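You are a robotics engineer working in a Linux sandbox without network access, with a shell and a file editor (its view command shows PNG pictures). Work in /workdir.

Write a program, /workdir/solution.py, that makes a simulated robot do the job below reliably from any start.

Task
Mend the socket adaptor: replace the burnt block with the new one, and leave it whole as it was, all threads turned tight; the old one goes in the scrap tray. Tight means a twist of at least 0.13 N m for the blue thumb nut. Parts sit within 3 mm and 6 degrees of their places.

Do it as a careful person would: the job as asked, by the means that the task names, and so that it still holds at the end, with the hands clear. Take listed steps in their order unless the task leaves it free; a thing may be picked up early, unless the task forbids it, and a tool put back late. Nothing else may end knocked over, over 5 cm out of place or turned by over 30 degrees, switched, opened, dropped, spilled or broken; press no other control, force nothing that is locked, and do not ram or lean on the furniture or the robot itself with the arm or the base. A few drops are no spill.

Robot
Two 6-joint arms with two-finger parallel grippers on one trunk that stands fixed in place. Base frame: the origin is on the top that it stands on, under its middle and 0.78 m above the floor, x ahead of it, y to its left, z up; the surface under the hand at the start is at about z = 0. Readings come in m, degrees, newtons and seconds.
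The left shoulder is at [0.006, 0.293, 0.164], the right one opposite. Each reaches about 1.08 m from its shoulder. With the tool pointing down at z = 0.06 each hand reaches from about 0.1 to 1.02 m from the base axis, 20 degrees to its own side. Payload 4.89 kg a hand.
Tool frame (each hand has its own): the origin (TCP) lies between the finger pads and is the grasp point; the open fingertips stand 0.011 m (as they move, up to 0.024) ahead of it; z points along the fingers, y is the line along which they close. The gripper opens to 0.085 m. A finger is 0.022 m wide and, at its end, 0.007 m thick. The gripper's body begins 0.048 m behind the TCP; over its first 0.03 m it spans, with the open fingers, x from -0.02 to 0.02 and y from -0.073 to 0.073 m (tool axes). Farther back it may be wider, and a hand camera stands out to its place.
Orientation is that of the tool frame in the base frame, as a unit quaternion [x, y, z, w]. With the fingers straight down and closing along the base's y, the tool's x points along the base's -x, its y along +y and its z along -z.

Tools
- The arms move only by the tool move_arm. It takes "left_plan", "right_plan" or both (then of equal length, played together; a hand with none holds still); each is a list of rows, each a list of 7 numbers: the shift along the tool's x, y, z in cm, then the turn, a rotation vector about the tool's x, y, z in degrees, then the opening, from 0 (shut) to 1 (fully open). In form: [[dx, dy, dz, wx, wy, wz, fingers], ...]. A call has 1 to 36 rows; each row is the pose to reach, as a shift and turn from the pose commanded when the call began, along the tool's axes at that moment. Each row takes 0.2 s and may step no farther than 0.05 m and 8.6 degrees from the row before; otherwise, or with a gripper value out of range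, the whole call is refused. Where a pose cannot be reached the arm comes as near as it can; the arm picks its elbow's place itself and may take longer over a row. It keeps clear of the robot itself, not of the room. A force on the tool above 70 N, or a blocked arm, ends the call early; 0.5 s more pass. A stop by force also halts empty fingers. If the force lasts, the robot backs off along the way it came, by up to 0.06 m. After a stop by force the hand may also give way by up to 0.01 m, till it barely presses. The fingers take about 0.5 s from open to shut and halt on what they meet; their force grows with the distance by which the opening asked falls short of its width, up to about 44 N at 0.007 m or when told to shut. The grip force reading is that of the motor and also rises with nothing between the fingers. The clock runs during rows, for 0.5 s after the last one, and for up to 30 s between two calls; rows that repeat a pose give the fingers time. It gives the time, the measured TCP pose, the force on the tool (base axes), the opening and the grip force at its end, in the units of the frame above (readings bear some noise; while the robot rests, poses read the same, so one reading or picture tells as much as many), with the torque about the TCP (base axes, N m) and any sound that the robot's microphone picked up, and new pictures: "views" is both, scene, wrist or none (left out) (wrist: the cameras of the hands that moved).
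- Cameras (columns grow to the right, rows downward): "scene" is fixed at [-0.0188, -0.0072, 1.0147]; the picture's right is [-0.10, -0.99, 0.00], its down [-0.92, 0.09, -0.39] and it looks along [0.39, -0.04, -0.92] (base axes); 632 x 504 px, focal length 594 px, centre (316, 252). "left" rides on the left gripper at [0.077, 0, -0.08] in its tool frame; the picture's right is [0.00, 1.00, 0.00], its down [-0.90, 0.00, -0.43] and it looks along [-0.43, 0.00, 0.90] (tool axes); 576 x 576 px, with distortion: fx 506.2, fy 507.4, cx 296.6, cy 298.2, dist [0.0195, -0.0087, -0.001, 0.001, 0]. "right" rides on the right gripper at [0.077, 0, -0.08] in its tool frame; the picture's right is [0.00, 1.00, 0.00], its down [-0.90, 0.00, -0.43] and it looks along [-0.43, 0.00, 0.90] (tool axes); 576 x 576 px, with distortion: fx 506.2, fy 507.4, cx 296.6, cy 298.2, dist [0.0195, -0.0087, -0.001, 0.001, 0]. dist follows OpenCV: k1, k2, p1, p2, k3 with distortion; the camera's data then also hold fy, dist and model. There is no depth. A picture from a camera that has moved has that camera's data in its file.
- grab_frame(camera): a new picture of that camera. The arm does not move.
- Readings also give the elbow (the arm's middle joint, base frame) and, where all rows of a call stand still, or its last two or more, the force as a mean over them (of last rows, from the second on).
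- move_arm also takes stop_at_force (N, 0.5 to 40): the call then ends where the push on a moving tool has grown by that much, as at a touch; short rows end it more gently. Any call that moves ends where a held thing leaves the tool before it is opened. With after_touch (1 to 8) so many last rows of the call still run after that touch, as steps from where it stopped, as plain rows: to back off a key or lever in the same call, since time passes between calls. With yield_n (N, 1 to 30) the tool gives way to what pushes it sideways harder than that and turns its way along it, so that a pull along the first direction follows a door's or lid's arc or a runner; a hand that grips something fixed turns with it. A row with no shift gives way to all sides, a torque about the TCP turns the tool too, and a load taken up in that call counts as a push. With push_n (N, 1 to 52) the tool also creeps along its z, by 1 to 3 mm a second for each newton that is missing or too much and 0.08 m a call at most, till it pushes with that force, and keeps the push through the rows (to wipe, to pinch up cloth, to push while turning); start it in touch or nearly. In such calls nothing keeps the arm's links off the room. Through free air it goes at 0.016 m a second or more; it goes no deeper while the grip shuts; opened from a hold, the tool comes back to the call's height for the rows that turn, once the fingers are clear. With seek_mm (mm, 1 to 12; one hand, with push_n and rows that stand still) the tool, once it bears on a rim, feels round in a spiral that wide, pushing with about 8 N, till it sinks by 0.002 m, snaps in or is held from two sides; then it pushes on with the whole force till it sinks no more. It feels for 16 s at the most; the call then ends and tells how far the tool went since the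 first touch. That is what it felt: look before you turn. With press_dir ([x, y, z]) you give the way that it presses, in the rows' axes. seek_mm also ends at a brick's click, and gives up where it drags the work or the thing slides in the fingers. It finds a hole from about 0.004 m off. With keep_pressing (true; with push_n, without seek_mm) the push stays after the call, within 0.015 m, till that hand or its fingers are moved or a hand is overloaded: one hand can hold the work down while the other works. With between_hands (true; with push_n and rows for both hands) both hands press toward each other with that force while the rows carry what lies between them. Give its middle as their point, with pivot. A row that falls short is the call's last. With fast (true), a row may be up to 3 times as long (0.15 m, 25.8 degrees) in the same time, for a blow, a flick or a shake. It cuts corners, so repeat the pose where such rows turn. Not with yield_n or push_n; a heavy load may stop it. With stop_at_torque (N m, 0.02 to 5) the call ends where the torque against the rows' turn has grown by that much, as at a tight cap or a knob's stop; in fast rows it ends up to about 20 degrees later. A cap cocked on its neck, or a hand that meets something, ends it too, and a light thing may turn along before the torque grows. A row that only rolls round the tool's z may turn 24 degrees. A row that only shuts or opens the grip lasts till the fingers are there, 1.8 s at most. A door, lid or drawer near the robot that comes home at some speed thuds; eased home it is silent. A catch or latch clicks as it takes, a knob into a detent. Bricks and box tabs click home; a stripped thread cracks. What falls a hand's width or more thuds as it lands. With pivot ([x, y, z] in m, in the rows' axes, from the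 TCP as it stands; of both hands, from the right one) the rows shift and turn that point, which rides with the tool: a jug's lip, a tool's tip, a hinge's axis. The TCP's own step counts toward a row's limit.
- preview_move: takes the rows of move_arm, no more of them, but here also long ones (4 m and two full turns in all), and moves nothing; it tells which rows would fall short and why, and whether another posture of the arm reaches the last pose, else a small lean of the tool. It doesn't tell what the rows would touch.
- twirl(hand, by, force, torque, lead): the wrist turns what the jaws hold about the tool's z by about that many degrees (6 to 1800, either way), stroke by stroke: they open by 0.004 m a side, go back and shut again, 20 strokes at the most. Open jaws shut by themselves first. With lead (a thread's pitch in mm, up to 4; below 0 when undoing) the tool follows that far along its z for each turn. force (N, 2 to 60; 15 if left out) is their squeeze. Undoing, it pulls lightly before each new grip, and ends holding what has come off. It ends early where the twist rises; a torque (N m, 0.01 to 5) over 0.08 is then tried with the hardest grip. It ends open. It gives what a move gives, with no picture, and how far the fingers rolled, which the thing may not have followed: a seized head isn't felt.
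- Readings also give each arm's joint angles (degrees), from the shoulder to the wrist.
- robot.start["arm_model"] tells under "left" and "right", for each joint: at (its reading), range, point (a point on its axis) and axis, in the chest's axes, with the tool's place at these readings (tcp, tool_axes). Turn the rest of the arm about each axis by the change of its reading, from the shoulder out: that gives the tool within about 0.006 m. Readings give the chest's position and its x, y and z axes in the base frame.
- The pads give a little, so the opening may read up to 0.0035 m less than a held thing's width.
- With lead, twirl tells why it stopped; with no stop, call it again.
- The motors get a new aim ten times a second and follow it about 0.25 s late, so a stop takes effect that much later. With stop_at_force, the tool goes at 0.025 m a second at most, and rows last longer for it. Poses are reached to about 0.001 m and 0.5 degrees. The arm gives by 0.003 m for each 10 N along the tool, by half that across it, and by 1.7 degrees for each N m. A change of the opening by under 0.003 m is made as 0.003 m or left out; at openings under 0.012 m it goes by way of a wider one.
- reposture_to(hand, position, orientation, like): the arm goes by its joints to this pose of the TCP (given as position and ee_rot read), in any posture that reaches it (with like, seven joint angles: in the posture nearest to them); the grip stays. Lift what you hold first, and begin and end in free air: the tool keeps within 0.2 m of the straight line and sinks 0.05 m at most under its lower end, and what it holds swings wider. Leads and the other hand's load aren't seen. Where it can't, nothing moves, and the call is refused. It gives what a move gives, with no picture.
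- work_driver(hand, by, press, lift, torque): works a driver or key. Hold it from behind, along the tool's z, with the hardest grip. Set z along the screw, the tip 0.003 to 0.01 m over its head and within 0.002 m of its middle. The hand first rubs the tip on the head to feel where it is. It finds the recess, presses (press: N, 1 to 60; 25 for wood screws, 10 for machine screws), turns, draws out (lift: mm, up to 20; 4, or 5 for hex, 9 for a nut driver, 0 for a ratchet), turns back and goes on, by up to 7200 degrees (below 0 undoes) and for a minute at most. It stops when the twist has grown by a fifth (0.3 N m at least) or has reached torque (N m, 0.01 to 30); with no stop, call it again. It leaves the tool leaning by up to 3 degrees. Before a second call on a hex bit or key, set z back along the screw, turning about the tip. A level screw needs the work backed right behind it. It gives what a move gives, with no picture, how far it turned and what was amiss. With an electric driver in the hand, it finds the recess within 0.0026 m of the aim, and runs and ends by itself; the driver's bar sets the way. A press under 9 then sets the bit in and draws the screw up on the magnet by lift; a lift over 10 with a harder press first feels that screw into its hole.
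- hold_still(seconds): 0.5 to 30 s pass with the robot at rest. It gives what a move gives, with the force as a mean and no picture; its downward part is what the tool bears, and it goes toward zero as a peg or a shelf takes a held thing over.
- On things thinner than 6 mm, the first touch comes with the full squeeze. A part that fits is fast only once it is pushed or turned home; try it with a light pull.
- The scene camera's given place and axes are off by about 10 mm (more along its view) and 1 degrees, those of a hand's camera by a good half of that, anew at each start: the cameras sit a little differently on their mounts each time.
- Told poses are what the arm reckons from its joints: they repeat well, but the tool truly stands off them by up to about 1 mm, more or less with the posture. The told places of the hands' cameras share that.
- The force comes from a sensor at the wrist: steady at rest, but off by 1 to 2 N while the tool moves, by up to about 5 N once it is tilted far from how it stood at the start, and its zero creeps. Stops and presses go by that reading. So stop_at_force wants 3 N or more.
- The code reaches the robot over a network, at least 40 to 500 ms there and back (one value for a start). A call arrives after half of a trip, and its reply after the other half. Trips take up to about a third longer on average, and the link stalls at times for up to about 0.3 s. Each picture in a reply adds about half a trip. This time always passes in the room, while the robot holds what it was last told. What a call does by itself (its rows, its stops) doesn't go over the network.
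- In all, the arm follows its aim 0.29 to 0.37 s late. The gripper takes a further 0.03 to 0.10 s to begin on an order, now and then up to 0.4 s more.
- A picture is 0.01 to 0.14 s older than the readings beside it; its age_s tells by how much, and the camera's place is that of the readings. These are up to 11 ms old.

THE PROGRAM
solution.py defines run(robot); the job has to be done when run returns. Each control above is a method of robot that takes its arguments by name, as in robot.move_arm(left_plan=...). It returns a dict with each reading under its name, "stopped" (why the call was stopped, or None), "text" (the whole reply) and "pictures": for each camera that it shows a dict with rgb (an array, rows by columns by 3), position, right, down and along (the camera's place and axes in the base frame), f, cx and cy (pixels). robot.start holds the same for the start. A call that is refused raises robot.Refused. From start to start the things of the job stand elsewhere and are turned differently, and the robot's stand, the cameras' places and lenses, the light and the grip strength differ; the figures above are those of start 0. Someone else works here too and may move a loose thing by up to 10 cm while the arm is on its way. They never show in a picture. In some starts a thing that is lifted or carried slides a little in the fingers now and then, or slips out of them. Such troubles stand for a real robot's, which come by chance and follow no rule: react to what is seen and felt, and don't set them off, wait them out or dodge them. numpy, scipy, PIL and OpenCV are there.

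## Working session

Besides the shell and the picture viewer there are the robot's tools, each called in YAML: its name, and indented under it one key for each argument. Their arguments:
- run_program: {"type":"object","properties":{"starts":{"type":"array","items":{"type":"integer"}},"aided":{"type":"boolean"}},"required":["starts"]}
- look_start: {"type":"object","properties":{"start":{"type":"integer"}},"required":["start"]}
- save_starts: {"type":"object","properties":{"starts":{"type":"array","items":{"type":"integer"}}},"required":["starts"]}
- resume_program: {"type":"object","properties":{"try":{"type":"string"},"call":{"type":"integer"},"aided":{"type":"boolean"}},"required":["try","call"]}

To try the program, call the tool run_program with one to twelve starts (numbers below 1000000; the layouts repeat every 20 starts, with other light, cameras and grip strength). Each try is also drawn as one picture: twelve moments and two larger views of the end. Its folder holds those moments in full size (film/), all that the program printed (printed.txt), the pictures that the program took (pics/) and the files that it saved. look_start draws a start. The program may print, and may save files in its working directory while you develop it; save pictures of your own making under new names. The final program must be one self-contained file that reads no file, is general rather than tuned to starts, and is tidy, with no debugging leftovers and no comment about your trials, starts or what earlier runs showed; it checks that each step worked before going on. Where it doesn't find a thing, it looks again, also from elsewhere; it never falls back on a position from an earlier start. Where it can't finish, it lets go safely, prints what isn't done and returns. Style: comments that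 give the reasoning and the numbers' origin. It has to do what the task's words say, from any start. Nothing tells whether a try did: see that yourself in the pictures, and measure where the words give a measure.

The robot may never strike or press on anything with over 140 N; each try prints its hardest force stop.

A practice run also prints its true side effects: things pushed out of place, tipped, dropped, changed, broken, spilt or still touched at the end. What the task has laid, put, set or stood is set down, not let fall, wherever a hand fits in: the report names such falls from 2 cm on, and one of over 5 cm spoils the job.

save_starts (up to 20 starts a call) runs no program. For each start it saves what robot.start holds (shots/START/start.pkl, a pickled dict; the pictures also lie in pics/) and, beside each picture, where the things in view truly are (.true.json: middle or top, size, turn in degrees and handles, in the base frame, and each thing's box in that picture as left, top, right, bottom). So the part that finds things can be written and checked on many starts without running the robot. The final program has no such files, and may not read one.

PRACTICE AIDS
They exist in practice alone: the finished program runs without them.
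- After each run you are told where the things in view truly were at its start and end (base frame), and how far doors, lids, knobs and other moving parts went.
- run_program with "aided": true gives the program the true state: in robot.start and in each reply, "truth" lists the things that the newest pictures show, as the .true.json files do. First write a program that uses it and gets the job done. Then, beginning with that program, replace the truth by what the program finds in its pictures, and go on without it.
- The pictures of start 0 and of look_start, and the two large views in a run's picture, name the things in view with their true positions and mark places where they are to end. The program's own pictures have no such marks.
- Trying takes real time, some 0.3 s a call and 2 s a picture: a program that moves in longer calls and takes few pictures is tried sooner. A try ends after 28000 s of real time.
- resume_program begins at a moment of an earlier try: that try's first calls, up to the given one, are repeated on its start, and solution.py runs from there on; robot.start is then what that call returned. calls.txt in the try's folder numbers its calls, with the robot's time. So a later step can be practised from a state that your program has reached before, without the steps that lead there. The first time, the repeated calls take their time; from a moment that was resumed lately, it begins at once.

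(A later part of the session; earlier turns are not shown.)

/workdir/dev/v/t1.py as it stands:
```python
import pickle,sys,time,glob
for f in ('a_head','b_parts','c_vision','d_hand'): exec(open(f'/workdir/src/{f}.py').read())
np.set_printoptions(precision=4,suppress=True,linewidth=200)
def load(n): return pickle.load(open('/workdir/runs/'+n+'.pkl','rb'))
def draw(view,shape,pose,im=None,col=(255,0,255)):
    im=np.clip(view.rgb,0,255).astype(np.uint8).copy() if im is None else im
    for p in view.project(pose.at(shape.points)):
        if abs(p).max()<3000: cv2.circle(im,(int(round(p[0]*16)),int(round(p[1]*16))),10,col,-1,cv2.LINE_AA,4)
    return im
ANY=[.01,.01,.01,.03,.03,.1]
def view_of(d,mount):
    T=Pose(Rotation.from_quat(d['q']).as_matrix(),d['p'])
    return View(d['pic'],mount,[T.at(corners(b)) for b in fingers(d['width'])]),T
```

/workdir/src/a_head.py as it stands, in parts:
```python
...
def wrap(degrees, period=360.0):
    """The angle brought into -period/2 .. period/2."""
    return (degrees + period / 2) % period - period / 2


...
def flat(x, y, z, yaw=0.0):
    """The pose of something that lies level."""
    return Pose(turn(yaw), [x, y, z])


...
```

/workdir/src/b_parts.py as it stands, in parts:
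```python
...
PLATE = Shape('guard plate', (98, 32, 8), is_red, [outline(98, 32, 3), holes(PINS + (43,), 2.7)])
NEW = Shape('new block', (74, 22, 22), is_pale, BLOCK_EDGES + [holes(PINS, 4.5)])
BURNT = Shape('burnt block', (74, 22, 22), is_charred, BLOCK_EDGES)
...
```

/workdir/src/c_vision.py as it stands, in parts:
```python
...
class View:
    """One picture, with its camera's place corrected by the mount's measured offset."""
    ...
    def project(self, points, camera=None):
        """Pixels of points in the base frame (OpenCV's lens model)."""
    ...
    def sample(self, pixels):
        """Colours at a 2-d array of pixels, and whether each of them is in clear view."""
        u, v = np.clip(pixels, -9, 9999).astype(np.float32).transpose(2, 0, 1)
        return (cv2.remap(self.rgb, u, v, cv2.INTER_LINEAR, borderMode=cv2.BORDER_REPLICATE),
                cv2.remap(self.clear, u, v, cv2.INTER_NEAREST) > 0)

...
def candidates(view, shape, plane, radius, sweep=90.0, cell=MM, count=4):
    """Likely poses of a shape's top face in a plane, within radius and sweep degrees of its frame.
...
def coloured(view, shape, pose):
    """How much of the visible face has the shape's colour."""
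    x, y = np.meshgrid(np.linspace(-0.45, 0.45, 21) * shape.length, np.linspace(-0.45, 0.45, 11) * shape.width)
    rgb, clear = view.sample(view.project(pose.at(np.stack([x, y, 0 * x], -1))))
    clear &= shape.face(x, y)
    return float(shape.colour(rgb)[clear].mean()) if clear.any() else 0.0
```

View /tmp/o.png

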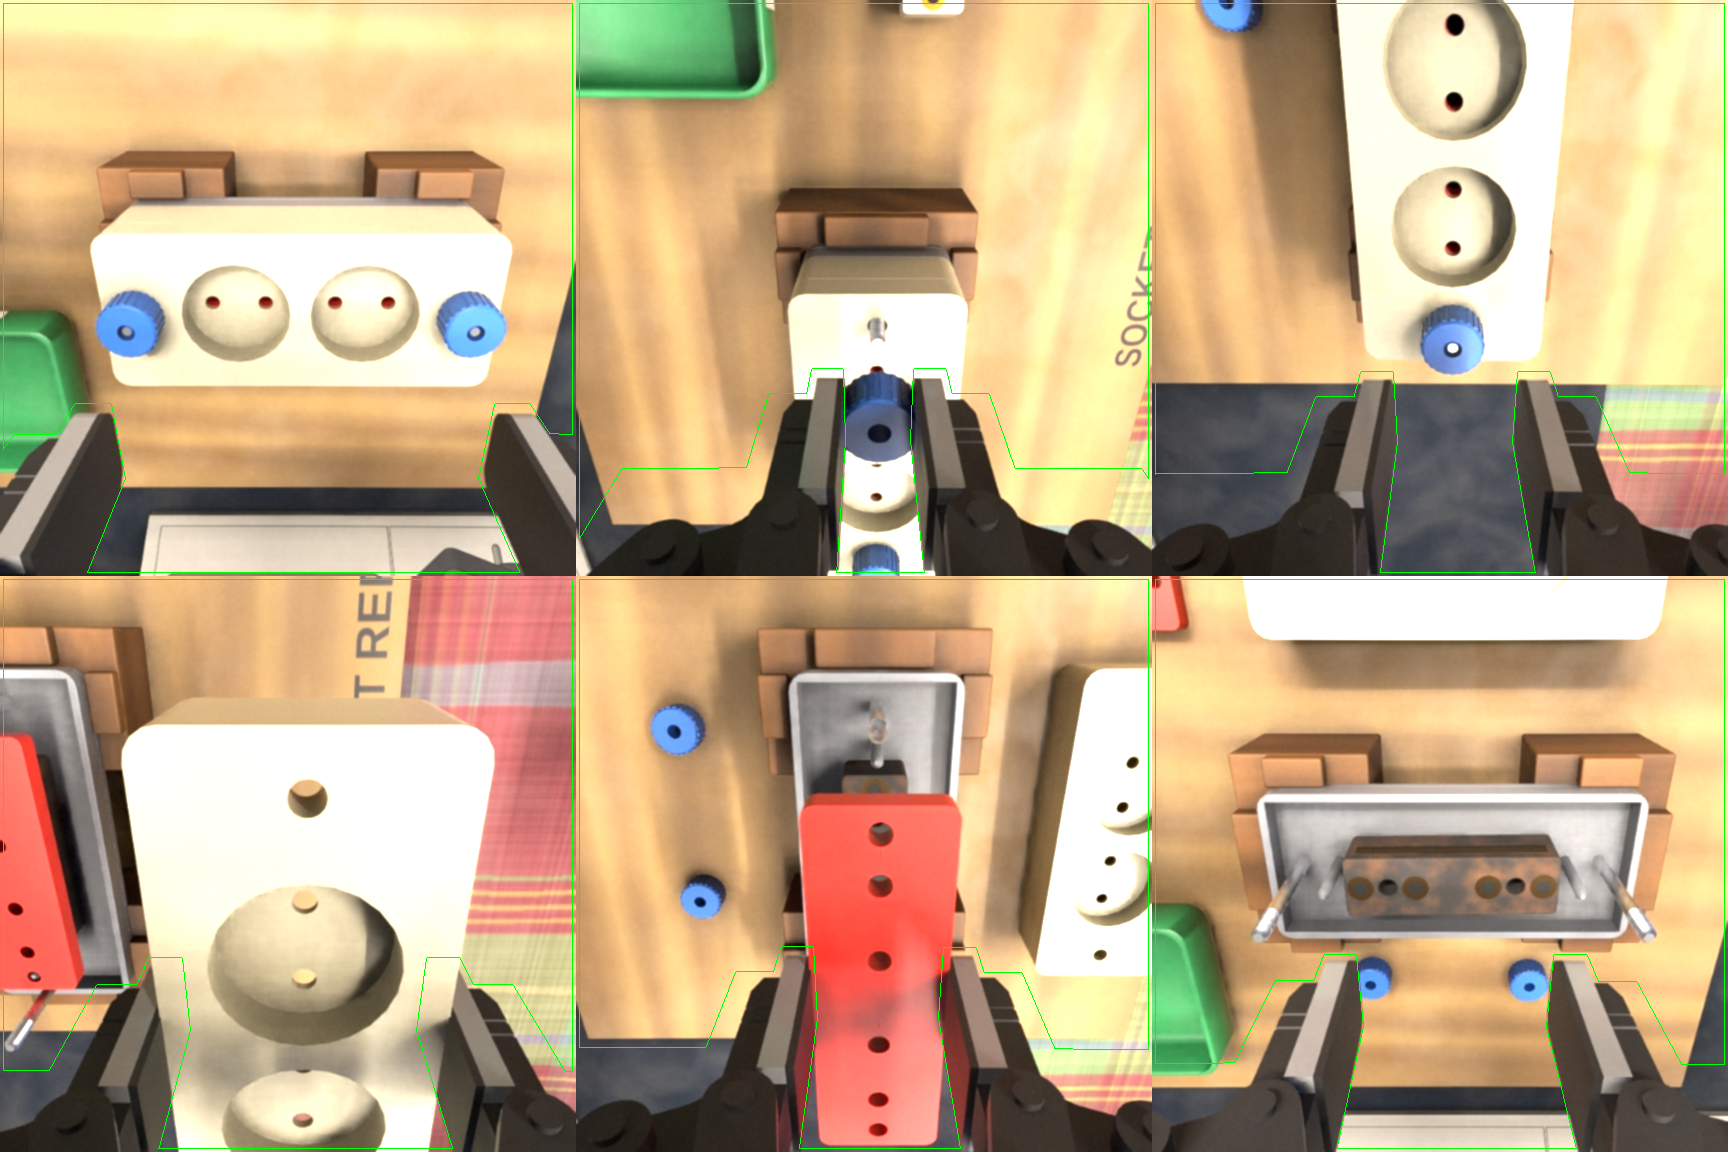

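```bash
cd /workdir; cat > /tmp/t.py <<'EOF'
exec(open('dev/v/t1.py').read())
mount=np.load('dev/v/mount1.npy')
S={'socket adaptor cover':COVER,'red guard plate':PLATE,'new block':NEW,'burnt block':BURNT,'blue thumb nut':NUT,'socket adaptor base':BASE,'scrap tray':TRAY}
want=sys.argv[1]
for fn in sorted(glob.glob('runs/0*/*.pkl')):
    n=fn[5:-4]; d=load(n)
    if not isinstance(d,dict) or not d.get('truth'): continue
    v,T=view_of(d,mount); v0=View(d['pic'],mount)
    for t in d['truth']:
        if t['name'] in S and 'centre' in t and want in t['name']:
            s=S[t['name']]; c=np.array(t['centre']); z=t['foot_top_z'][1] if s is not BASE else 0.063
            hand=np.linalg.norm((c-T.t)[:2])<0.01 and T.t[2]-z<0.025 and abs(d['width']-s.width)<0.004
            w=v0 if hand else v
            true=flat(c[0],c[1],z,t['yaw'])
            _,cl=w.sample(w.project(true.at(s.points))[None])
            if cl.mean()<0.5: continue
            t0=time.time()
            cs=candidates(w,s,flat(c[0]+.003,c[1]-.004,z,t['yaw']+2),0.015,sweep=8,cell=MM if not s.round else .5*MM,count=3)
            fs=[fit([w],s,c_,[.003,.003,.003,.02,.02,.05*(not s.round)]) for c_ in cs]
            if not fs: print(n,'NONE',hand); continue
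            f=max(fs,key=lambda f:f.score)
            print(f"{n:20s} hand={int(hand)} dist={np.linalg.norm(w.camera.t-c):.2f} z={z}",[round(float(x.score),2) for x in fs],'err',np.round((f.pose.t-true.t)*1e3,1),round(wrap(f.pose.yaw-t['yaw'],180),1)*(not s.round),'tilt',round(f.pose.tilt,1),t['tilt'],'seen',round(f.seen,2),'col',round(coloured(w,s,f.pose),2),round(time.time()-t0,2))
EOF
python3 /tmp/t.py 'new block'; python3 /tmp/t.py burnt;  python3 /tmp/t.py plate
```

```text
002_start1/a0        hand=0 dist=0.38 z=0.031 [1.0, 0.49, 0.42] err [ 0.1 -0.2 -0.3] 0.1 tilt 0.3 0 seen 1.0 col 0.88 0.03
002_start1/a3        hand=0 dist=0.35 z=0.031 [0.98, 0.46, 0.5] err [ 0.  -1.  -0.7] -0.0 tilt 0.1 0 seen 1.0 col 0.88 0.03
002_start1/a4        hand=0 dist=0.24 z=0.031 [1.0, 0.43, 0.4] err [-0.1 -0.2 -0.4] -0.0 tilt 0.2 0 seen 1.0 col 0.85 0.03
002_start1/a5        hand=0 dist=0.16 z=0.031 [0.99, 0.41, 0.39] err [ 0.1 -0.6 -0.5] 0.0 tilt 0.4 0 seen 1.0 col 0.83 0.03
002_start1/a6        hand=0 dist=0.16 z=0.031 [0.98, 0.42, 0.4] err [ 0.2 -0.  -0.3] 0.1 tilt 0.4 0 seen 1.0 col 0.82 0.03
002_start1/a7        hand=0 dist=0.16 z=0.031 [0.97, 0.41, 0.36] err [-0.1  0.3 -0.4] 0.1 tilt 0.2 0 seen 1.0 col 0.88 0.03
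002_start1/a8        hand=0 dist=0.32 z=0.031 [0.55, 0.39, 0.36] err [ 0.1 -0.5  0.4] 0.1 tilt 0.6 0 seen 1.0 col 0.98 0.03
005_start1/c3        hand=0 dist=0.27 z=0.031 [1.0, 0.41, 0.47] err [-0.3 -0.8 -0.8] 0.5 tilt 1.0 0 seen 0.63 col 0.83 0.03
005_start1/c4        hand=0 dist=0.27 z=0.031 [1.0, 0.44, 0.5] err [-0.4 -1.1 -0.7] 0.4 tilt 1.0 0 seen 0.65 col 0.84 0.03
005_start1/c5        hand=0 dist=0.27 z=0.031 [1.0, 0.41, 0.47] err [-0.4 -0.9 -1. ] 0.4 tilt 1.0 0 seen 0.63 col 0.84 0.03
005_start1/c6        hand=0 dist=0.27 z=0.031 [1.0, 0.44, 0.45] err [-0.1 -0.6 -0.9] 0.4 tilt 1.1 0 seen 0.65 col 0.83 0.03
005_start1/d6        hand=0 dist=0.27 z=0.031 [1.0, 0.43, 0.48] err [-0.3 -1.1 -0.9] 0.4 tilt 1.0 0 seen 0.68 col 0.84 0.03
006_start1/n0        hand=0 dist=0.29 z=0.031 [1.0, 0.43, 0.48] err [-0.1 -0.9 -1.2] 0.2 tilt 1.0 0 seen 0.91 col 0.83 0.03
006_start1/n9_0      hand=0 dist=1.08 z=0.031 [0.31, 0.28, 0.21] err [ 14.5 -19.3  -0.3] 5.2 tilt 0.4 0 seen 0.66 col 0.65 0.03
006_start1/n9_1      hand=0 dist=1.08 z=0.031 [0.27, 0.36, 0.29] err [ 14.8 -14.9   1.1] 8.0 tilt 0.1 0 seen 0.52 col 0.54 0.03
006_start1/n9_2      hand=0 dist=1.08 z=0.031 [0.44, 0.34, 0.24] err [-17.3 -10.6  -1.1] -4.0 tilt 0.7 0 seen 0.98 col 0.71 0.03
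006_start1/n9_3      hand=0 dist=1.08 z=0.031 [0.48, 0.24, 0.31] err [-17.5  -9.   -0.2] -3.5 tilt 0.7 0 seen 0.98 col 0.73 0.03
007_start1/m12       hand=0 dist=0.26 z=0.031 [0.76, 0.36, 0.37] err [-0.2  0.1 -0.9] 0.0 tilt 0.9 0 seen 0.95 col 0.93 0.03
007_start1/m14       hand=0 dist=0.26 z=0.031 [0.75, 0.36, 0.36] err [-0.3  0.  -0.8] -0.0 tilt 0.8 0 seen 0.94 col 0.94 0.03
007_start1/m18       hand=0 dist=0.34 z=0.031 [1.0, 0.43, 0.42] err [-0.1 -0.7 -0.3] 0.2 tilt 0.4 0 seen 0.53 col 0.9 0.03
007_start1/m5        hand=0 dist=0.23 z=0.031 [1.0, 0.39, 0.42] err [ 0.1  0.3 -0.3] 0.0 tilt 0.5 0 seen 1.0 col 0.83 0.03
008_start1/k0        hand=1 dist=0.13 z=0.031 [0.83, 0.26, 0.28] err [-0.3  0.2 -0.2] -0.1 tilt 0.2 0 seen 1.0 col 0.76 0.03
008_start1/k1        hand=1 dist=0.13 z=0.146 [0.83, 0.36, 0.3] err [ 0.1  0.  -0.1] -0.2 tilt 0.6 0 seen 1.0 col 0.76 0.03
008_start1/k10       hand=0 dist=0.16 z=0.075 [0.21, 0.2, 0.1] err [-13.5  11.8  -1.8] -0.1 tilt 0.3 0 seen 1.0 col 0.19 0.03
008_start1/k11       hand=0 dist=0.20 z=0.075 [0.22, 0.19, 0.21] err [-13.7  10.6  -0.3] 0.0 tilt 0.2 0 seen 1.0 col 0.3 0.03
008_start1/k2        hand=0 dist=0.13 z=0.075 [0.87, 0.39, 0.39] err [ 0.2 -0.1  0. ] 0.3 tilt 0.2 0 seen 1.0 col 0.79 0.03
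008_start1/k3        hand=0 dist=0.19 z=0.075 [0.8, 0.35, 0.37] err [ 0.4 -0.3 -0.5] 0.3 tilt 0.1 0 seen 1.0 col 0.93 0.03
008_start1/k5        hand=0 dist=0.19 z=0.075 [0.17] err [ 16.4 -19.4   1.2] 0.0 tilt 0.1 0 seen 1.0 col 0.22 0.02
008_start1/k6        hand=0 dist=0.14 z=0.075 [0.19, 0.16, 0.17] err [  5.8 -11.6  -0.1] 0.4 tilt 0.5 0 seen 1.0 col 0.01 0.03
008_start1/k7        hand=0 dist=0.20 z=0.075 [0.18, 0.21, 0.23] err [ 13.2 -10.7   1.3] 0.1 tilt 0.2 0 seen 1.0 col 0.17 0.03
008_start1/k9        hand=0 dist=0.20 z=0.075 [0.16, 0.21, 0.27] err [ 13.2 -10.8   1.7] 0.1 tilt 0.1 0 seen 1.0 col 0.0 0.03
009_start1/j0_17     hand=0 dist=0.23 z=0.075 [0.13] err [-14.8  11.7   1.2] 11.9 tilt 0.4 0 seen 0.98 col 0.35 0.02
009_start1/j2        hand=0 dist=0.20 z=0.075 [0.21, 0.22, 0.19] err [-14.1  -9.8  -1.7] -0.0 tilt 0.1 0 seen 1.0 col 0.27 0.03
009_start1/j3        hand=0 dist=0.15 z=0.075 [0.22, 0.22, 0.24] err [-12.6  -9.3   1.5] -0.1 tilt 0.2 0 seen 1.0 col 0.12 0.03
009_start1/j4        hand=0 dist=0.20 z=0.075 [0.25, 0.27, 0.19] err [-13.4 -10.4   2.8] -0.0 tilt 0.1 0 seen 1.0 col 0.28 0.03
009_start1/j7        hand=0 dist=0.19 z=0.075 [0.16] err [ 19.6 -20.    1.1] -8.1 tilt 0.2 0 seen 1.0 col 0.21 0.02
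010_start1/j0_17     hand=0 dist=0.23 z=0.075 [0.13] err [-14.7  11.7   1.1] 12.0 tilt 0.3 0 seen 0.98 col 0.35 0.02
010_start1/j2        hand=0 dist=0.20 z=0.075 [0.1, 0.1, 0.07] err [-8.8 10.2  3.4] 12.8 tilt 0.8 0 seen 1.0 col 0.92 0.03
010_start1/j3        hand=0 dist=0.14 z=0.075 [0.12, 0.08, 0.08] err [-5.5  6.9 -0.4] 7.2 tilt 0.3 0 seen 1.0 col 0.8 0.03
010_start1/j4        hand=0 dist=0.20 z=0.075 [0.14, 0.12, 0.09] err [-0.1  6.8 -1.3] -1.0 tilt 0.6 0 seen 1.0 col 0.89 0.03
010_start1/j7        hand=0 dist=0.19 z=0.075 [0.18, 0.11, 0.18] err [ 10.8 -17.1   1.8] 0.1 tilt 0.3 0 seen 1.0 col 1.0 0.03
011_start1/t2        hand=0 dist=0.15 z=0.076 [0.1, 0.17, 0.17] err [15.6 -6.5  0.1] -0.1 tilt 0.1 0 seen 1.0 col 1.0 0.03
011_start1/t3        hand=0 dist=0.14 z=0.075 [0.17, 0.09, 0.16] err [15.6  0.7 -1.9] -0.2 tilt 0.2 0 seen 1.0 col 1.0 0.03
011_start1/t4        hand=0 dist=0.17 z=0.075 [0.21, 0.23, 0.24] err [7.6 4.3 2.5] 0.1 tilt 0.7 0 seen 0.78 col 1.0 0.03
012_start1/t0        hand=0 dist=0.15 z=0.076 [0.1, 0.18, 0.18] err [15.4 -6.2 -0.8] 0.1 tilt 0.1 1 seen 1.0 col 1.0 0.03
012_start1/t1        hand=0 dist=0.15 z=0.076 [0.09, 0.17, 0.17] err [15.2 -7.3 -1. ] 0.1 tilt 0.2 1 seen 1.0 col 1.0 0.03
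012_start1/t2        hand=0 dist=0.15 z=0.076 [0.1, 0.17, 0.16] err [15.5 -0.2 -2.7] 0.0 tilt 0.2 0 seen 1.0 col 1.0 0.03
012_start1/t3        hand=0 dist=0.15 z=0.075 [0.17, 0.18, 0.08] err [15.3 -6.7 -1.3] 0.0 tilt 0.2 0 seen 1.0 col 1.0 0.03
012_start1/t4        hand=0 dist=0.15 z=0.075 [0.07, 0.18, 0.16] err [16.3 -2.1  4. ] -0.1 tilt 0.1 0 seen 1.0 col 1.0 0.03
012_start1/t5        hand=0 dist=0.15 z=0.075 [0.18, 0.15, 0.07] err [15.5  0.2 -1.3] -0.0 tilt 0.1 0 seen 1.0 col 1.0 0.03
002_start1/a0        hand=0 dist=0.34 z=0.075 [0.27, 0.24, 0.17] err [ 1.9 12.6  0.7] 0.4 tilt 0.1 0 seen 1.0 col 0.08 0.03
002_start1/a2        hand=0 dist=0.20 z=0.075 [0.17, 0.13, 0.17] err [ -6.1 -20.   -0.5] 9.8 tilt 0.0 0 seen 1.0 col 0.16 0.02
002_start1/a3        hand=0 dist=0.20 z=0.075 [0.16, 0.17, 0.19] err [  2.9 -17.5   0.4] -5.4 tilt 0.1 0 seen 1.0 col 0.17 0.02
006_start1/n10 NONE False
006_start1/n11       hand=0 dist=0.22 z=0.075 [0.36, 0.32, 0.41] err [-1.7  2.2  0.3] -0.9 tilt 0.3 0 seen 0.7 col 0.05 0.02
006_start1/n13       hand=0 dist=0.23 z=0.075 [0.35, 0.11, 0.34] err [-11.3 -10.8   2.4] -0.3 tilt 0.4 0 seen 0.9 col 0.19 0.02
006_start1/n14       hand=0 dist=0.20 z=0.075 [0.33, 0.39, 0.33] err [ 12.5 -11.8   5.9] -1.0 tilt 0.3 0 seen 1.0 col 0.36 0.02
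006_start1/n15       hand=0 dist=0.18 z=0.075 [0.19, 0.22, 0.14] err [-13.5  -5.7   4.8] -1.0 tilt 0.9 0 seen 1.0 col 0.26 0.02
006_start1/n4        hand=0 dist=0.18 z=0.075 [0.16, 0.17, 0.15] err [-0.8 11.4  1.7] 1.1 tilt 0.2 0 seen 1.0 col 0.13 0.02
006_start1/n6        hand=0 dist=0.20 z=0.075 [0.19, 0.29, 0.16] err [ 19.5 -19.6   3. ] -1.0 tilt 0.1 0 seen 1.0 col 0.02 0.02
007_start1/m0        hand=0 dist=0.14 z=0.075 [0.23, 0.31, 0.3] err [  4.9 -13.6  -0.4] -0.9 tilt 0.1 0 seen 1.0 col 0.09 0.03
007_start1/m1        hand=0 dist=0.14 z=0.075 [0.14, 0.18, 0.23] err [ 5.4 -5.6  2.8] -0.9 tilt 0.5 0 seen 0.89 col 0.14 0.02
007_start1/m10_0     hand=1 dist=0.13 z=0.078 [0.8, 0.34, 0.41] err [-0.4  0.2 -0.4] 0.2 tilt 0.5 0 seen 1.0 col 0.99 0.02
007_start1/m10_1     hand=1 dist=0.13 z=0.082 [0.78, 0.34, 0.4] err [-0.6  0.3 -0.7] 0.2 tilt 0.6 0 seen 1.0 col 0.98 0.02
007_start1/m10_2     hand=1 dist=0.13 z=0.086 [0.77, 0.36, 0.31] err [-0.5  0.5 -0.8] 0.2 tilt 0.4 0 seen 1.0 col 0.99 0.02
007_start1/m10_3     hand=1 dist=0.13 z=0.09 [0.77, 0.41, 0.33] err [-0.6  0.6 -0.6] 0.2 tilt 0.8 0 seen 1.0 col 0.98 0.02
007_start1/m10_4     hand=1 dist=0.13 z=0.095 [0.71, 0.32, 0.3] err [-0.3  0.6 -1.4] 0.1 tilt 0.7 0 seen 1.0 col 0.99 0.02
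007_start1/m11       hand=1 dist=0.13 z=0.145 [0.74, 0.38, 0.39] err [-0.1 -0.1 -0.8] 0.2 tilt 0.4 0 seen 1.0 col 0.96 0.02
007_start1/m12       hand=1 dist=0.13 z=0.147 [0.78, 0.43, 0.37] err [-0.1 -0.3 -0.8] 0.2 tilt 0.2 0 seen 1.0 col 0.99 0.03
007_start1/m13       hand=0 dist=0.13 z=0.035 [0.95, 0.55, 0.52] err [ 0.   0.4 -0.8] 0.0 tilt 0.5 0 seen 1.0 col 0.96 0.03
007_start1/m14       hand=0 dist=0.23 z=0.035 [0.97, 0.56, 0.66] err [-0.   0.2 -2. ] -0.0 tilt 0.7 0 seen 1.0 col 0.93 0.02
007_start1/m2        hand=0 dist=0.19 z=0.075 [0.2, 0.17, 0.15] err [ 14.1 -18.3  -0.1] -3.7 tilt 0.1 0 seen 1.0 col 0.33 0.02
007_start1/m6        hand=0 dist=0.18 z=0.075 [0.98, 0.63, 0.68] err [-0.2 -0.5  0.8] -0.3 tilt 1.2 0 seen 1.0 col 0.86 0.02
007_start1/m7        hand=0 dist=0.18 z=0.075 [0.95, 0.6, 0.6] err [-0.1 -0.3 -0.4] -0.4 tilt 0.6 0 seen 1.0 col 0.89 0.02
007_start1/m8        hand=0 dist=0.13 z=0.075 [0.95, 0.58, 0.58] err [-0.5  0.1 -0.9] -0.5 tilt 0.5 0 seen 1.0 col 0.97 0.02
007_start1/m9        hand=1 dist=0.13 z=0.075 [0.82, 0.4, 0.41] err [-0.5  0.4 -1. ] 0.2 tilt 0.9 0 seen 1.0 col 0.98 0.02
002_start1/a0        hand=0 dist=0.33 z=0.083 [0.36, 0.34, 0.22] err [ 1.1  1.2 -0.3] -0.4 tilt 0.1 0 seen 1.0 col 0.02 0.04
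002_start1/a1        hand=0 dist=0.19 z=0.083 [0.34, 0.2] err [0.7 0.1 1.7] -0.0 tilt 0.3 0 seen 1.0 col 0.02 0.03
002_start1/a2        hand=0 dist=0.19 z=0.083 [0.29, 0.23] err [0.1 1.  1.1] 0.0 tilt 0.4 0 seen 1.0 col 0.02 0.03
002_start1/a3        hand=0 dist=0.19 z=0.083 [0.34, 0.16, 0.18] err [ 0.2 -0.6  1.9] 0.3 tilt 0.4 0 seen 1.0 col 0.02 0.04
002_start1/a8        hand=0 dist=0.37 z=0.083 [0.26] err [-1.9 -7.4 -0.6] -2.4 tilt 0.3 0 seen 1.0 col 0.0 0.03
003_start1/b0        hand=0 dist=0.18 z=0.083 [0.42, 0.24] err [0.4 0.5 2.6] 0.5 tilt 0.7 0 seen 0.75 col 0.02 0.03
003_start1/b1 NONE False
003_start1/b2_0 NONE False
003_start1/b2_1      hand=0 dist=0.16 z=0.083 [0.31] err [-1.1  1.3  1.5] -0.1 tilt 0.8 0 seen 0.58 col 0.02 0.03
003_start1/b2_2      hand=0 dist=0.16 z=0.083 [0.33, 0.34] err [-1.5  0.4  1.9] -0.2 tilt 0.5 0 seen 0.61 col 0.02 0.03
003_start1/b2_3      hand=0 dist=0.16 z=0.088 [0.36, 0.31] err [-1.4  1.3  1.1] -0.1 tilt 0.6 1 seen 0.61 col 0.02 0.03
005_start1/c3        hand=0 dist=0.15 z=0.084 [0.37] err [-0.6  0.3  2.5] -0.0 tilt 0.2 0 seen 0.66 col 0.02 0.03
005_start1/c4        hand=0 dist=0.15 z=0.085 [0.35] err [-0.7 -0.1  2.5] -0.4 tilt 0.2 0 seen 0.66 col 0.02 0.03
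005_start1/c5        hand=0 dist=0.15 z=0.085 [0.37] err [-0.7  0.2  1.7] -0.1 tilt 0.0 0 seen 0.67 col 0.02 0.03
005_start1/c6        hand=0 dist=0.15 z=0.083 [0.34] err [-0.7  0.4  2. ] 0.2 tilt 0.2 0 seen 0.68 col 0.02 0.03
005_start1/d6        hand=0 dist=0.15 z=0.083 [0.37] err [-0.4  0.3  3.1] -0.1 tilt 0.5 0 seen 0.69 col 0.02 0.03
006_start1/n0        hand=0 dist=0.18 z=0.083 [0.33, 0.17] err [-0.5  0.4  2.4] -0.0 tilt 0.1 0 seen 0.93 col 0.02 0.03
006_start1/n1 NONE False
006_start1/n10 NONE False
006_start1/n11       hand=0 dist=0.21 z=0.083 [1.0, 0.28, 0.23] err [-0.2 -0.3  0.7] -0.1 tilt 0.2 0 seen 0.53 col 0.99 0.04
006_start1/n13       hand=0 dist=0.22 z=0.083 [1.0, 0.23, 0.27] err [-0.3 -0.   0.5] 0.0 tilt 0.2 0 seen 0.6 col 0.99 0.04
006_start1/n14       hand=0 dist=0.19 z=0.083 [1.0, 0.57, 0.53] err [-0.1 -0.3  0.4] 0.0 tilt 0.2 0 seen 1.0 col 0.99 0.03
006_start1/n15       hand=0 dist=0.17 z=0.083 [1.0, 0.57, 0.55] err [-0.4  0.   0.4] 0.0 tilt 0.4 0 seen 1.0 col 1.0 0.04
006_start1/n4        hand=0 dist=0.16 z=0.083 [0.39] err [0.6 0.6 2.9] 0.3 tilt 0.5 0 seen 0.81 col 0.01 0.03
006_start1/n6        hand=0 dist=0.19 z=0.083 [0.32, 0.2] err [-0.7  0.9  1.6] 0.2 tilt 0.3 0 seen 1.0 col 0.02 0.03
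006_start1/n7        hand=0 dist=0.12 z=0.083 [0.33, 0.15] err [-0.9  1.5  1.6] -0.1 tilt 1.0 0 seen 0.86 col 0.01 0.03
006_start1/n8        hand=0 dist=0.13 z=0.083 [0.18] err [ 2.9 -7.  -0.1] 3.3 tilt 0.5 0 seen 1.0 col 0.01 0.03
006_start1/n9_0      hand=0 dist=0.91 z=0.083 [0.36] err [ 9.2 -9.7 -1.3] -1.3 tilt 0.5 0 seen 0.97 col 0.0 0.03
006_start1/n9_1      hand=0 dist=0.91 z=0.083 [0.42] err [ 10.6 -15.8  -0.1] -2.1 tilt 1.3 0 seen 0.96 col 0.0 0.03
006_start1/n9_2 NONE False
006_start1/n9_3 NONE False
006_start1/n9_4 NONE False
007_start1/m0        hand=0 dist=0.13 z=0.083 [0.96, 0.5, 0.61] err [-0.4 -0.1  0.4] 0.0 tilt 0.1 0 seen 1.0 col 0.99 0.03
007_start1/m1        hand=1 dist=0.13 z=0.083 [0.87, 0.38, 0.5] err [-0.5 -0.2  0.4] 0.0 tilt 0.1 0 seen 1.0 col 0.97 0.04
007_start1/m2        hand=1 dist=0.13 z=0.145 [0.88, 0.41, 0.17] err [ 0.1  0.7 -0.2] -0.0 tilt 0.1 0 seen 1.0 col 0.96 0.03
007_start1/m3        hand=1 dist=0.13 z=0.026 [0.89, 0.49, 0.42] err [-0.  -0.3  0.5] 0.0 tilt 0.1 0 seen 1.0 col 0.92 0.04
007_start1/m4        hand=0 dist=0.13 z=0.017 [1.0, 0.51, 0.61] err [-0.4 -0.   0.4] -0.0 tilt 0.1 0 seen 1.0 col 0.98 0.04
007_start1/m5        hand=0 dist=0.23 z=0.017 [1.0, 0.49, 0.52] err [-0.1  0.1  0.4] -0.0 tilt 0.2 0 seen 1.0 col 0.66 0.03
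008_start1/k10       hand=0 dist=0.15 z=0.083 [0.93, 0.54, 0.48] err [-0.5 -0.2  0.5] 0.4 tilt 0.3 0 seen 1.0 col 1.0 0.03
008_start1/k11       hand=0 dist=0.19 z=0.083 [0.97, 0.57, 0.49] err [-0.3 -0.4  0.6] 0.4 tilt 0.5 0 seen 1.0 col 0.97 0.03
008_start1/k12       hand=0 dist=0.24 z=0.083 [0.88, 0.55, 0.32] err [-0.4 -0.2 -0.1] 0.3 tilt 0.3 0 seen 0.52 col 0.54 0.03
008_start1/k4        hand=1 dist=0.13 z=0.017 [0.9, 0.48, 0.38] err [0.  0.1 0.5] 0.2 tilt 0.2 0 seen 1.0 col 0.92 0.04
008_start1/k5        hand=1 dist=0.13 z=0.143 [0.89, 0.42, 0.49] err [-0.2 -0.1 -0.2] 0.2 tilt 0.1 0 seen 1.0 col 0.96 0.04
008_start1/k6        hand=0 dist=0.13 z=0.083 [0.98, 0.49, 0.6] err [-0.5 -0.   0.4] 0.3 tilt 0.2 0 seen 1.0 col 0.99 0.04
008_start1/k7        hand=0 dist=0.19 z=0.083 [0.97, 0.58, 0.54] err [-0.4 -0.2  0.6] 0.3 tilt 0.3 0 seen 1.0 col 0.96 0.03
008_start1/k9        hand=0 dist=0.19 z=0.083 [0.71, 0.55, 0.36] err [-0.4 -0.2  0.5] 0.2 tilt 0.6 0 seen 1.0 col 0.76 0.04
009_start1/j0_17     hand=0 dist=0.22 z=0.083 [0.95, 0.26, 0.22] err [-0.4  0.1  0.3] 0.3 tilt 0.3 0 seen 0.55 col 0.99 0.04
009_start1/j2        hand=0 dist=0.19 z=0.083 [1.0, 0.51, 0.6] err [-0.1  0.2  0.5] -0.1 tilt 0.2 0 seen 0.8 col 0.99 0.04
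009_start1/j3        hand=0 dist=0.14 z=0.083 [0.97, 0.52, 0.51] err [ 0.3 -0.5  0.4] -0.0 tilt 0.1 0 seen 1.0 col 1.0 0.04
009_start1/j4        hand=0 dist=0.19 z=0.083 [1.0, 0.53, 0.54] err [ 0.4 -0.5  0.6] -0.0 tilt 0.3 0 seen 1.0 col 1.0 0.04
009_start1/j5_17     hand=0 dist=0.24 z=0.083 [0.98, 0.45, 0.49] err [ 0.5 -0.7  0.1] -0.2 tilt 0.4 0 seen 0.54 col 0.73 0.04
009_start1/j7        hand=0 dist=0.18 z=0.083 [0.96, 0.5, 0.57] err [ 0.3 -0.6  0. ] -0.0 tilt 1.1 0 seen 0.86 col 0.85 0.04
010_start1/j0_17     hand=0 dist=0.22 z=0.083 [0.96, 0.26, 0.22] err [-0.4  0.1  0.4] 0.3 tilt 0.3 0 seen 0.55 col 0.99 0.03
010_start1/j2        hand=0 dist=0.19 z=0.083 [0.15] err [-2.3 -6.6 -0.2] 0.1 tilt 0.1 0 seen 1.0 col 0.04 0.03
010_start1/j3        hand=0 dist=0.13 z=0.083 [0.19, 0.28] err [-0.3  1.9  1. ] -0.0 tilt 1.2 0 seen 1.0 col 0.01 0.03
010_start1/j4        hand=0 dist=0.19 z=0.083 [0.31, 0.2] err [0.1 0.8 1.1] -0.1 tilt 0.6 0 seen 1.0 col 0.02 0.03
010_start1/j5_17 NONE False
010_start1/j7        hand=0 dist=0.18 z=0.083 [0.37, 0.21, 0.12] err [-0.7  0.1  2.1] -0.2 tilt 0.5 0 seen 0.84 col 0.02 0.03
011_start1/t2        hand=0 dist=0.13 z=0.084 [0.36, 0.25] err [0.5 0.1 2.2] 0.1 tilt 0.5 0 seen 0.9 col 0.02 0.03
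011_start1/t3        hand=0 dist=0.13 z=0.083 [0.39, 0.24] err [0.6 0.1 2.6] 0.0 tilt 0.8 0 seen 0.89 col 0.02 0.03
011_start1/t4        hand=0 dist=0.16 z=0.083 [0.34] err [ 20.2 -19.7   1.7] 1.6 tilt 0.4 0 seen 0.83 col 0.0 0.03
012_start1/t0        hand=0 dist=0.13 z=0.084 [0.34] err [0.2 0.  2.2] 0.0 tilt 0.6 1 seen 0.91 col 0.02 0.03
012_start1/t1        hand=0 dist=0.13 z=0.085 [0.37] err [ 0.1 -0.7  1.8] 0.2 tilt 0.4 1 seen 0.91 col 0.02 0.03
012_start1/t2        hand=0 dist=0.13 z=0.084 [0.37, 0.25] err [ 0.4 -0.8  2. ] 0.1 tilt 0.3 0 seen 0.91 col 0.02 0.03
012_start1/t3        hand=0 dist=0.13 z=0.083 [0.38] err [ 0.3 -0.4  3.1] 0.1 tilt 0.4 0 seen 0.9 col 0.02 0.03
012_start1/t4        hand=0 dist=0.13 z=0.083 [0.38, 0.25] err [ 0.4 -0.2  2.4] 0.1 tilt 0.8 0 seen 0.9 col 0.02 0.03
012_start1/t5        hand=0 dist=0.13 z=0.083 [0.37, 0.24, 0.23] err [ 0.5 -0.5  3.2] -0.0 tilt 0.3 0 seen 0.9 col 0.02 0.04
```

```bash
cd /workdir; sed -i 's/BLOCK_EDGES + \[holes(PINS, 4.5)\]/BLOCK_EDGES + [holes(PINS, 2.5, step=1.3), holes(PINS, 4.5, step=2.5)]/' src/b_parts.py; f() { python3 /tmp/t.py "$1" | grep -v 'n9_\|NONE' | sed 's/_start1//; s/  */ /g' | awk -v k=$2 'NR%k==0' | cut -c1-150; }; f cover 3; echo; f nut 6; echo; f base 5;echo; f tray 4; f 'new block' 1 | grep 'a8\|m12\|k0\|k3'
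```

```text
002/a2 hand=0 dist=0.19 z=0.096 [0.87, 0.09, 0.09] err [0.2 0.1 0.2] 0.0 tilt 0.1 0 seen 1.0 col 0.86 0.06
003/b0 hand=0 dist=0.18 z=0.096 [0.94, 0.1, 0.08] err [-0. 0.2 0.2] 0.1 tilt 0.1 0 seen 0.65 col 0.89 0.06
005/c3 hand=0 dist=0.15 z=0.097 [0.86, 0.07] err [-0.1 0.3 0.3] 0.0 tilt 0.2 0 seen 0.58 col 0.87 0.05
005/c6 hand=0 dist=0.15 z=0.096 [0.87, 0.08, 0.16] err [-0.1 0.3 -0.2] -0.0 tilt 0.2 0 seen 0.61 col 0.86 0.06
006/n1 hand=0 dist=0.21 z=0.096 [0.68, 0.21] err [-0.2 0.3 0.4] 0.0 tilt 0.2 0 seen 0.57 col 0.75 0.05
006/n12 hand=0 dist=0.12 z=0.042 [0.95, 0.06, 0.03] err [ 0.1 -0.1 0.1] 0.0 tilt 0.2 0 seen 0.73 col 0.9 0.06
006/n4 hand=0 dist=0.16 z=0.096 [0.9, 0.08] err [0.6 0.5 0.3] 0.0 tilt 0.2 0 seen 0.77 col 0.89 0.05
006/n8 hand=1 dist=0.12 z=0.096 [0.88, 0.07, 0.07] err [-0.6 0.2 0.2] 0.0 tilt 0.1 0 seen 0.73 col 0.82 0.06
007/m18 hand=0 dist=0.24 z=0.042 [0.99, 0.11] err [ 0.3 -0.1 0.4] -0.0 tilt 0.2 0 seen 0.71 col 0.96 0.05
007/m6 hand=0 dist=0.24 z=0.042 [0.99, 0.23] err [ 0.3 -0.2 -0.1] 0.0 tilt 0.1 0 seen 0.57 col 0.95 0.05
008/k3 hand=0 dist=0.25 z=0.042 [0.99, 0.22] err [ 0.5 -0.4 -0. ] 0.0 tilt 0.1 0 seen 0.59 col 0.95 0.05
009/j0_12 hand=0 dist=0.19 z=0.042 [0.99, 0.18, 0.07] err [ 0.3 -0.1 0.4] 0.0 tilt 0.1 0 seen 1.0 col 0.93 0.06
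009/j1 hand=0 dist=0.15 z=0.042 [0.98, 0.07, 0.05] err [-0.1 -0.2 0.4] 0.4 tilt 0.0 0 seen 0.89 col 0.9 0.06
009/j7 hand=0 dist=0.28 z=0.042 [0.95, 0.11] err [ 0.1 -0.5 0. ] 0.4 tilt 0.2 0 seen 0.53 col 0.9 0.05
010/j0_8 hand=0 dist=0.19 z=0.042 [0.92, 0.05] err [-0.5 -1. 0.1] 0.4 tilt 0.2 0 seen 0.67 col 0.94 0.05
010/j1b hand=0 dist=0.14 z=0.042 [1.0, 0.19] err [-0.1 -0.4 0.3] 0.3 tilt 0.2 0 seen 0.56 col 0.9 0.05
010/j2 hand=1 dist=0.13 z=0.163 [0.94, 0.08, 0.06] err [0.2 0.3 0.7] 0.0 tilt 0.1 0 seen 0.79 col 0.84 0.06
010/j7 hand=0 dist=0.18 z=0.096 [0.93, 0.13, 0.06] err [-0.1 -0.3 0.1] 0.0 tilt 0.2 0 seen 0.72 col 0.89 0.06
012/t0 hand=0 dist=0.13 z=0.098 [0.9, 0.08] err [ 0.5 -0.1 -1.2] -0.0 tilt 0.8 1 seen 0.72 col 0.87 0.05
012/t3 hand=0 dist=0.13 z=0.096 [0.89, 0.09] err [-0.4 -0.5 0.5] -0.1 tilt 0.4 0 seen 0.7 col 0.87 0.05

002/a2 hand=0 dist=0.15 z=0.108 [0.76, 0.24, 0.15] err [-0. 0.8 -2.1] 0.0 tilt 0.2 0 seen 1.0 col 0.95 0.01
003/b2_0 hand=0 dist=0.13 z=0.109 [0.88, 0.24] err [-2.2 0.2 -3.1] 0.0 tilt 0.4 0 seen 1.0 col 0.01 0.01
005/c5 hand=1 dist=0.13 z=0.114 [0.99, 0.24, 0.15] err [-3.1 -1.1 -3.6] 0.0 tilt 0.1 0 seen 1.0 col 0.08 0.02
006/n10 hand=0 dist=0.25 z=0.021 [0.86, 0.2, 0.16] err [-0.3 -0.1 1.5] 0.0 tilt 0.2 0 seen 1.0 col 0.97 0.01
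006/n3 hand=0 dist=0.13 z=0.021 [0.95, 0.33, 0.08] err [-0.4 3. -3.3] 0.0 tilt 0.1 0 seen 1.0 col 0.59 0.01
006/n7 hand=0 dist=0.22 z=0.021 [0.85, 0.34, 0.16] err [-0.1 0.3 0. ] 0.0 tilt 0.1 0 seen 0.71 col 0.98 0.01
007/m1 hand=0 dist=0.22 z=0.021 [0.8, 0.44, 0.17] err [ 0.4 1.4 -0.8] 0.0 tilt 0.9 0 seen 1.0 col 0.97 0.01
007/m10_2 hand=0 dist=0.22 z=0.021 [0.76, 0.43, 0.12] err [-0.9 -0.8 1.5] 0.0 tilt 0.7 0 seen 1.0 col 0.97 0.01
007/m11 hand=0 dist=0.27 z=0.021 [0.96, 0.48, 0.29] err [ 0.3 0.5 -0.4] 0.0 tilt 0.7 0 seen 1.0 col 0.97 0.01
007/m18 hand=0 dist=0.26 z=0.021 [0.92, 0.49, 0.22] err [-1.1 1. 1.5] 0.0 tilt 0.5 0 seen 1.0 col 0.97 0.01
007/m7 hand=0 dist=0.27 z=0.021 [0.88, 0.42, 0.21] err [-1.4 0.3 1.3] 0.0 tilt 0.6 0 seen 0.81 col 0.95 0.01
008/k1 hand=0 dist=0.24 z=0.021 [0.9, 0.2, 0.16] err [-0.9 -0.7 2.5] 0.0 tilt 0.2 0 seen 1.0 col 0.98 0.01
008/k12 hand=0 dist=0.25 z=0.021 [1.0, 0.3, 0.18] err [-2.2 -0.1 -6. ] 0.0 tilt 0.6 0 seen 1.0 col 0.67 0.01
008/k5 hand=0 dist=0.24 z=0.021 [0.82, 0.27, 0.19] err [-0.7 -0.2 2. ] 0.0 tilt 0.2 0 seen 1.0 col 0.97 0.01
008/k9 hand=0 dist=0.25 z=0.021 [0.88, 0.26, 0.15] err [-1.3 -0.6 3.1] 0.0 tilt 0.3 0 seen 1.0 col 0.98 0.01
009/j4 hand=0 dist=0.25 z=0.021 [0.93, 0.22, 0.12] err [-0.7 -0.2 1.8] 0.0 tilt 0.3 0 seen 1.0 col 0.99 0.01
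009/j5_8 hand=0 dist=0.17 z=0.021 [1.0, 0.41, 0.16] err [-3.2 -0.2 -5. ] 0.0 tilt 0.1 0 seen 1.0 col 0.33 0.01
010/j2 hand=0 dist=0.25 z=0.021 [0.89, 0.25, 0.21] err [-0.1 0.2 0.6] 0.0 tilt 0.1 0 seen 1.0 col 0.97 0.01
010/j5_17 hand=0 dist=0.25 z=0.021 [1.0, 0.22, 0.27] err [-1.8 0.1 -4.7] 0.0 tilt 0.4 0 seen 1.0 col 0.81 0.01
011/t2 hand=1 dist=0.13 z=0.111 [0.87, 0.29, 0.15] err [-1.9 -2.7 -3.6] 0.0 tilt 0.9 0 seen 1.0 col 0.82 0.01
012/t2 hand=1 dist=0.13 z=0.111 [0.84, 0.27, 0.22] err [-1.8 -2.9 -3.9] 0.0 tilt 0.7 0 seen 1.0 col 0.78 0.01

002/a8 hand=0 dist=0.38 z=0.063 [0.31] err [-2. -1.4 1.8] 2.0 tilt 0.6 0 seen 1.0 col 0.81 0.05
003/b2_2 hand=0 dist=0.18 z=0.063 [0.31] err [-11.2 -3.6 2.5] -0.0 tilt 0.7 0 seen 0.65 col 0.84 0.05
005/c6 hand=0 dist=0.17 z=0.063 [0.37, 0.32] err [ 2.7 -15.6 1. ] 0.0 tilt 0.3 0 seen 0.72 col 0.77 0.05
006/n11 hand=0 dist=0.23 z=0.063 [0.96] err [0.5 0.1 0.9] -0.3 tilt 0.7 0 seen 0.52 col 0.22 0.05
006/n6 hand=0 dist=0.21 z=0.063 [0.35, 0.3] err [7.3 0.2 1.5] -0.2 tilt 1.5 0 seen 1.0 col 0.94 0.05
007/m10_0 hand=0 dist=0.14 z=0.063 [0.81, 0.19] err [ 0.5 0.4 -0.4] 0.1 tilt 0.2 0 seen 0.59 col 0.31 0.05
007/m11 hand=0 dist=0.20 z=0.063 [0.86, 0.08] err [ 0.6 0.4 -1.5] 0.0 tilt 0.2 0 seen 0.79 col 0.62 0.05
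007/m2 hand=0 dist=0.20 z=0.063 [0.52] err [ 0.3 0.6 -0.5] 0.0 tilt 0.6 0 seen 0.89 col 0.21 0.05
008/k11 hand=0 dist=0.21 z=0.063 [0.83, 0.15] err [-0.1 -2.8 -1.3] -0.0 tilt 0.5 0 seen 1.0 col 0.26 0.05
008/k6 hand=0 dist=0.15 z=0.063 [0.84] err [-0.4 -0.1 -0.7] 0.0 tilt 0.1 0 seen 0.92 col 0.17 0.05
009/j3 hand=0 dist=0.15 z=0.063 [0.86, 0.07] err [-0.4 -0. -0.7] 0.0 tilt 0.1 0 seen 1.0 col 0.16 0.05
010/j1a hand=0 dist=0.24 z=0.063 [0.84] err [ 0.1 -0.6 -0.5] -0.1 tilt 0.2 0 seen 0.59 col 0.42 0.05
010/j7 hand=0 dist=0.20 z=0.063 [0.34, 0.3] err [ 1.9 -11.7 -0.9] 0.1 tilt 0.9 0 seen 0.88 col 0.79 0.05
012/t0 hand=0 dist=0.15 z=0.063 [0.13, 0.12] err [ -0.3 -21. 0.4] -1.7 tilt 0.4 1 seen 0.84 col 0.87 0.05
012/t5 hand=0 dist=0.15 z=0.063 [0.26, 0.11] err [ -1.8 -19.6 -1.6] 0.0 tilt 0.8 0 seen 0.82 col 0.9 0.05

007/m12 hand=0 dist=0.23 z=0.037 [0.4] err [ 0.5 -0.3 0.4] 0.0 tilt 0.8 0 seen 0.92 col 0.72 0.06
002/a8 hand=0 dist=0.32 z=0.031 [0.81, 0.43, 0.41] err [ 0.1 -0.4 0.3] 0.1 tilt 0.5 0 seen 1.0 col 0.98 0.03
007/m12 hand=0 dist=0.26 z=0.031 [0.9, 0.43, 0.41] err [-0.2 0.1 -1. ] -0.0 tilt 0.9 0 seen 0.95 col 0.93 0.03
008/k0 hand=1 dist=0.13 z=0.031 [0.82, 0.3, 0.31] err [-0.3 0.3 -0.3] -0.1 tilt 0.3 0 seen 1.0 col 0.76 0.03
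008/k3 hand=0 dist=0.19 z=0.075 [0.9, 0.39, 0.44] err [ 0.3 -0.2 -0.7] 0.3 tilt 0.1 0 seen 1.0 col 0.93 0.03
```

```bash
cd /workdir; cat > /tmp/t2.py <<'EOF'
exec(open('dev/v/t1.py').read())
mount=np.load('dev/v/mount1.npy')
ims=[]
for n in ['002_start1/a2','002_start1/a3','003_start1/b2_0','005_start1/c5','006_start1/n1','006_start1/n3','012_start1/t2','010_start1/j7']:
    d=load(n); v,T=view_of(d,mount)
    t=min([t for t in d['truth'] if 'nut' in t['name']],key=lambda t:np.linalg.norm(np.array(t['centre'])-T.t))
    c=np.array(t['centre']); P=flat(c[0],c[1],t['foot_top_z'][1])
    px=v.project(P.t-[0,0,.004]); k=4
    M=np.array([[k,0,200-k*px[0]],[0,k,200-k*px[1]]])
    raw=d['pic']['rgb']; im=cv2.warpAffine(raw,M,(400,400),flags=cv2.INTER_CUBIC)
    print(n,raw[int(v.project(P.at([0.006,0,0]))[1]),int(v.project(P.at([0.006,0,0]))[0])])
    im=np.clip(im*1.8,0,255).astype(np.uint8)
    for p in v.project(P.at(NUT.points[::2])): cv2.circle(im,tuple(np.round(M@[*p,1]).astype(int).tolist()),1,(255,0,255),-1)
    ims.append(im)
d=load('007_start1/m12'); v,T=view_of(d,mount); a=draw(v,TRAY,flat(.42,-.145,.037,90))[60:460,130:530]
d=load('002_start1/a8'); v,T=view_of(d,mount); b=cv2.resize(draw(v,TRAY,flat(.42,-.145,.037,90))[60:320,0:260],(400,400))
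d=load('010_start1/j4'); v,T=view_of(d,mount); c=d['pic']['rgb'][100:500,100:500]
d=load('010_start1/j7'); v,T=view_of(d,mount); e=d['pic']['rgb'][100:500,100:500]
cv2.imwrite('/tmp/o.png',np.vstack([np.hstack(ims[:4]),np.hstack(ims[4:]),np.hstack([a,b,c,e])])[...,::-1])
EOF
python3 /tmp/t2.py
```

```text
002_start1/a2 [ 89 134 204]
002_start1/a3 [105 151 224]
003_start1/b2_0 [141 147 173]
005_start1/c5 [148 156 183]
006_start1/n1 [52 57 71]
006_start1/n3 [50 59 84]
012_start1/t2 [ 63  81 120]
010_start1/j7 [136 141 162]
```

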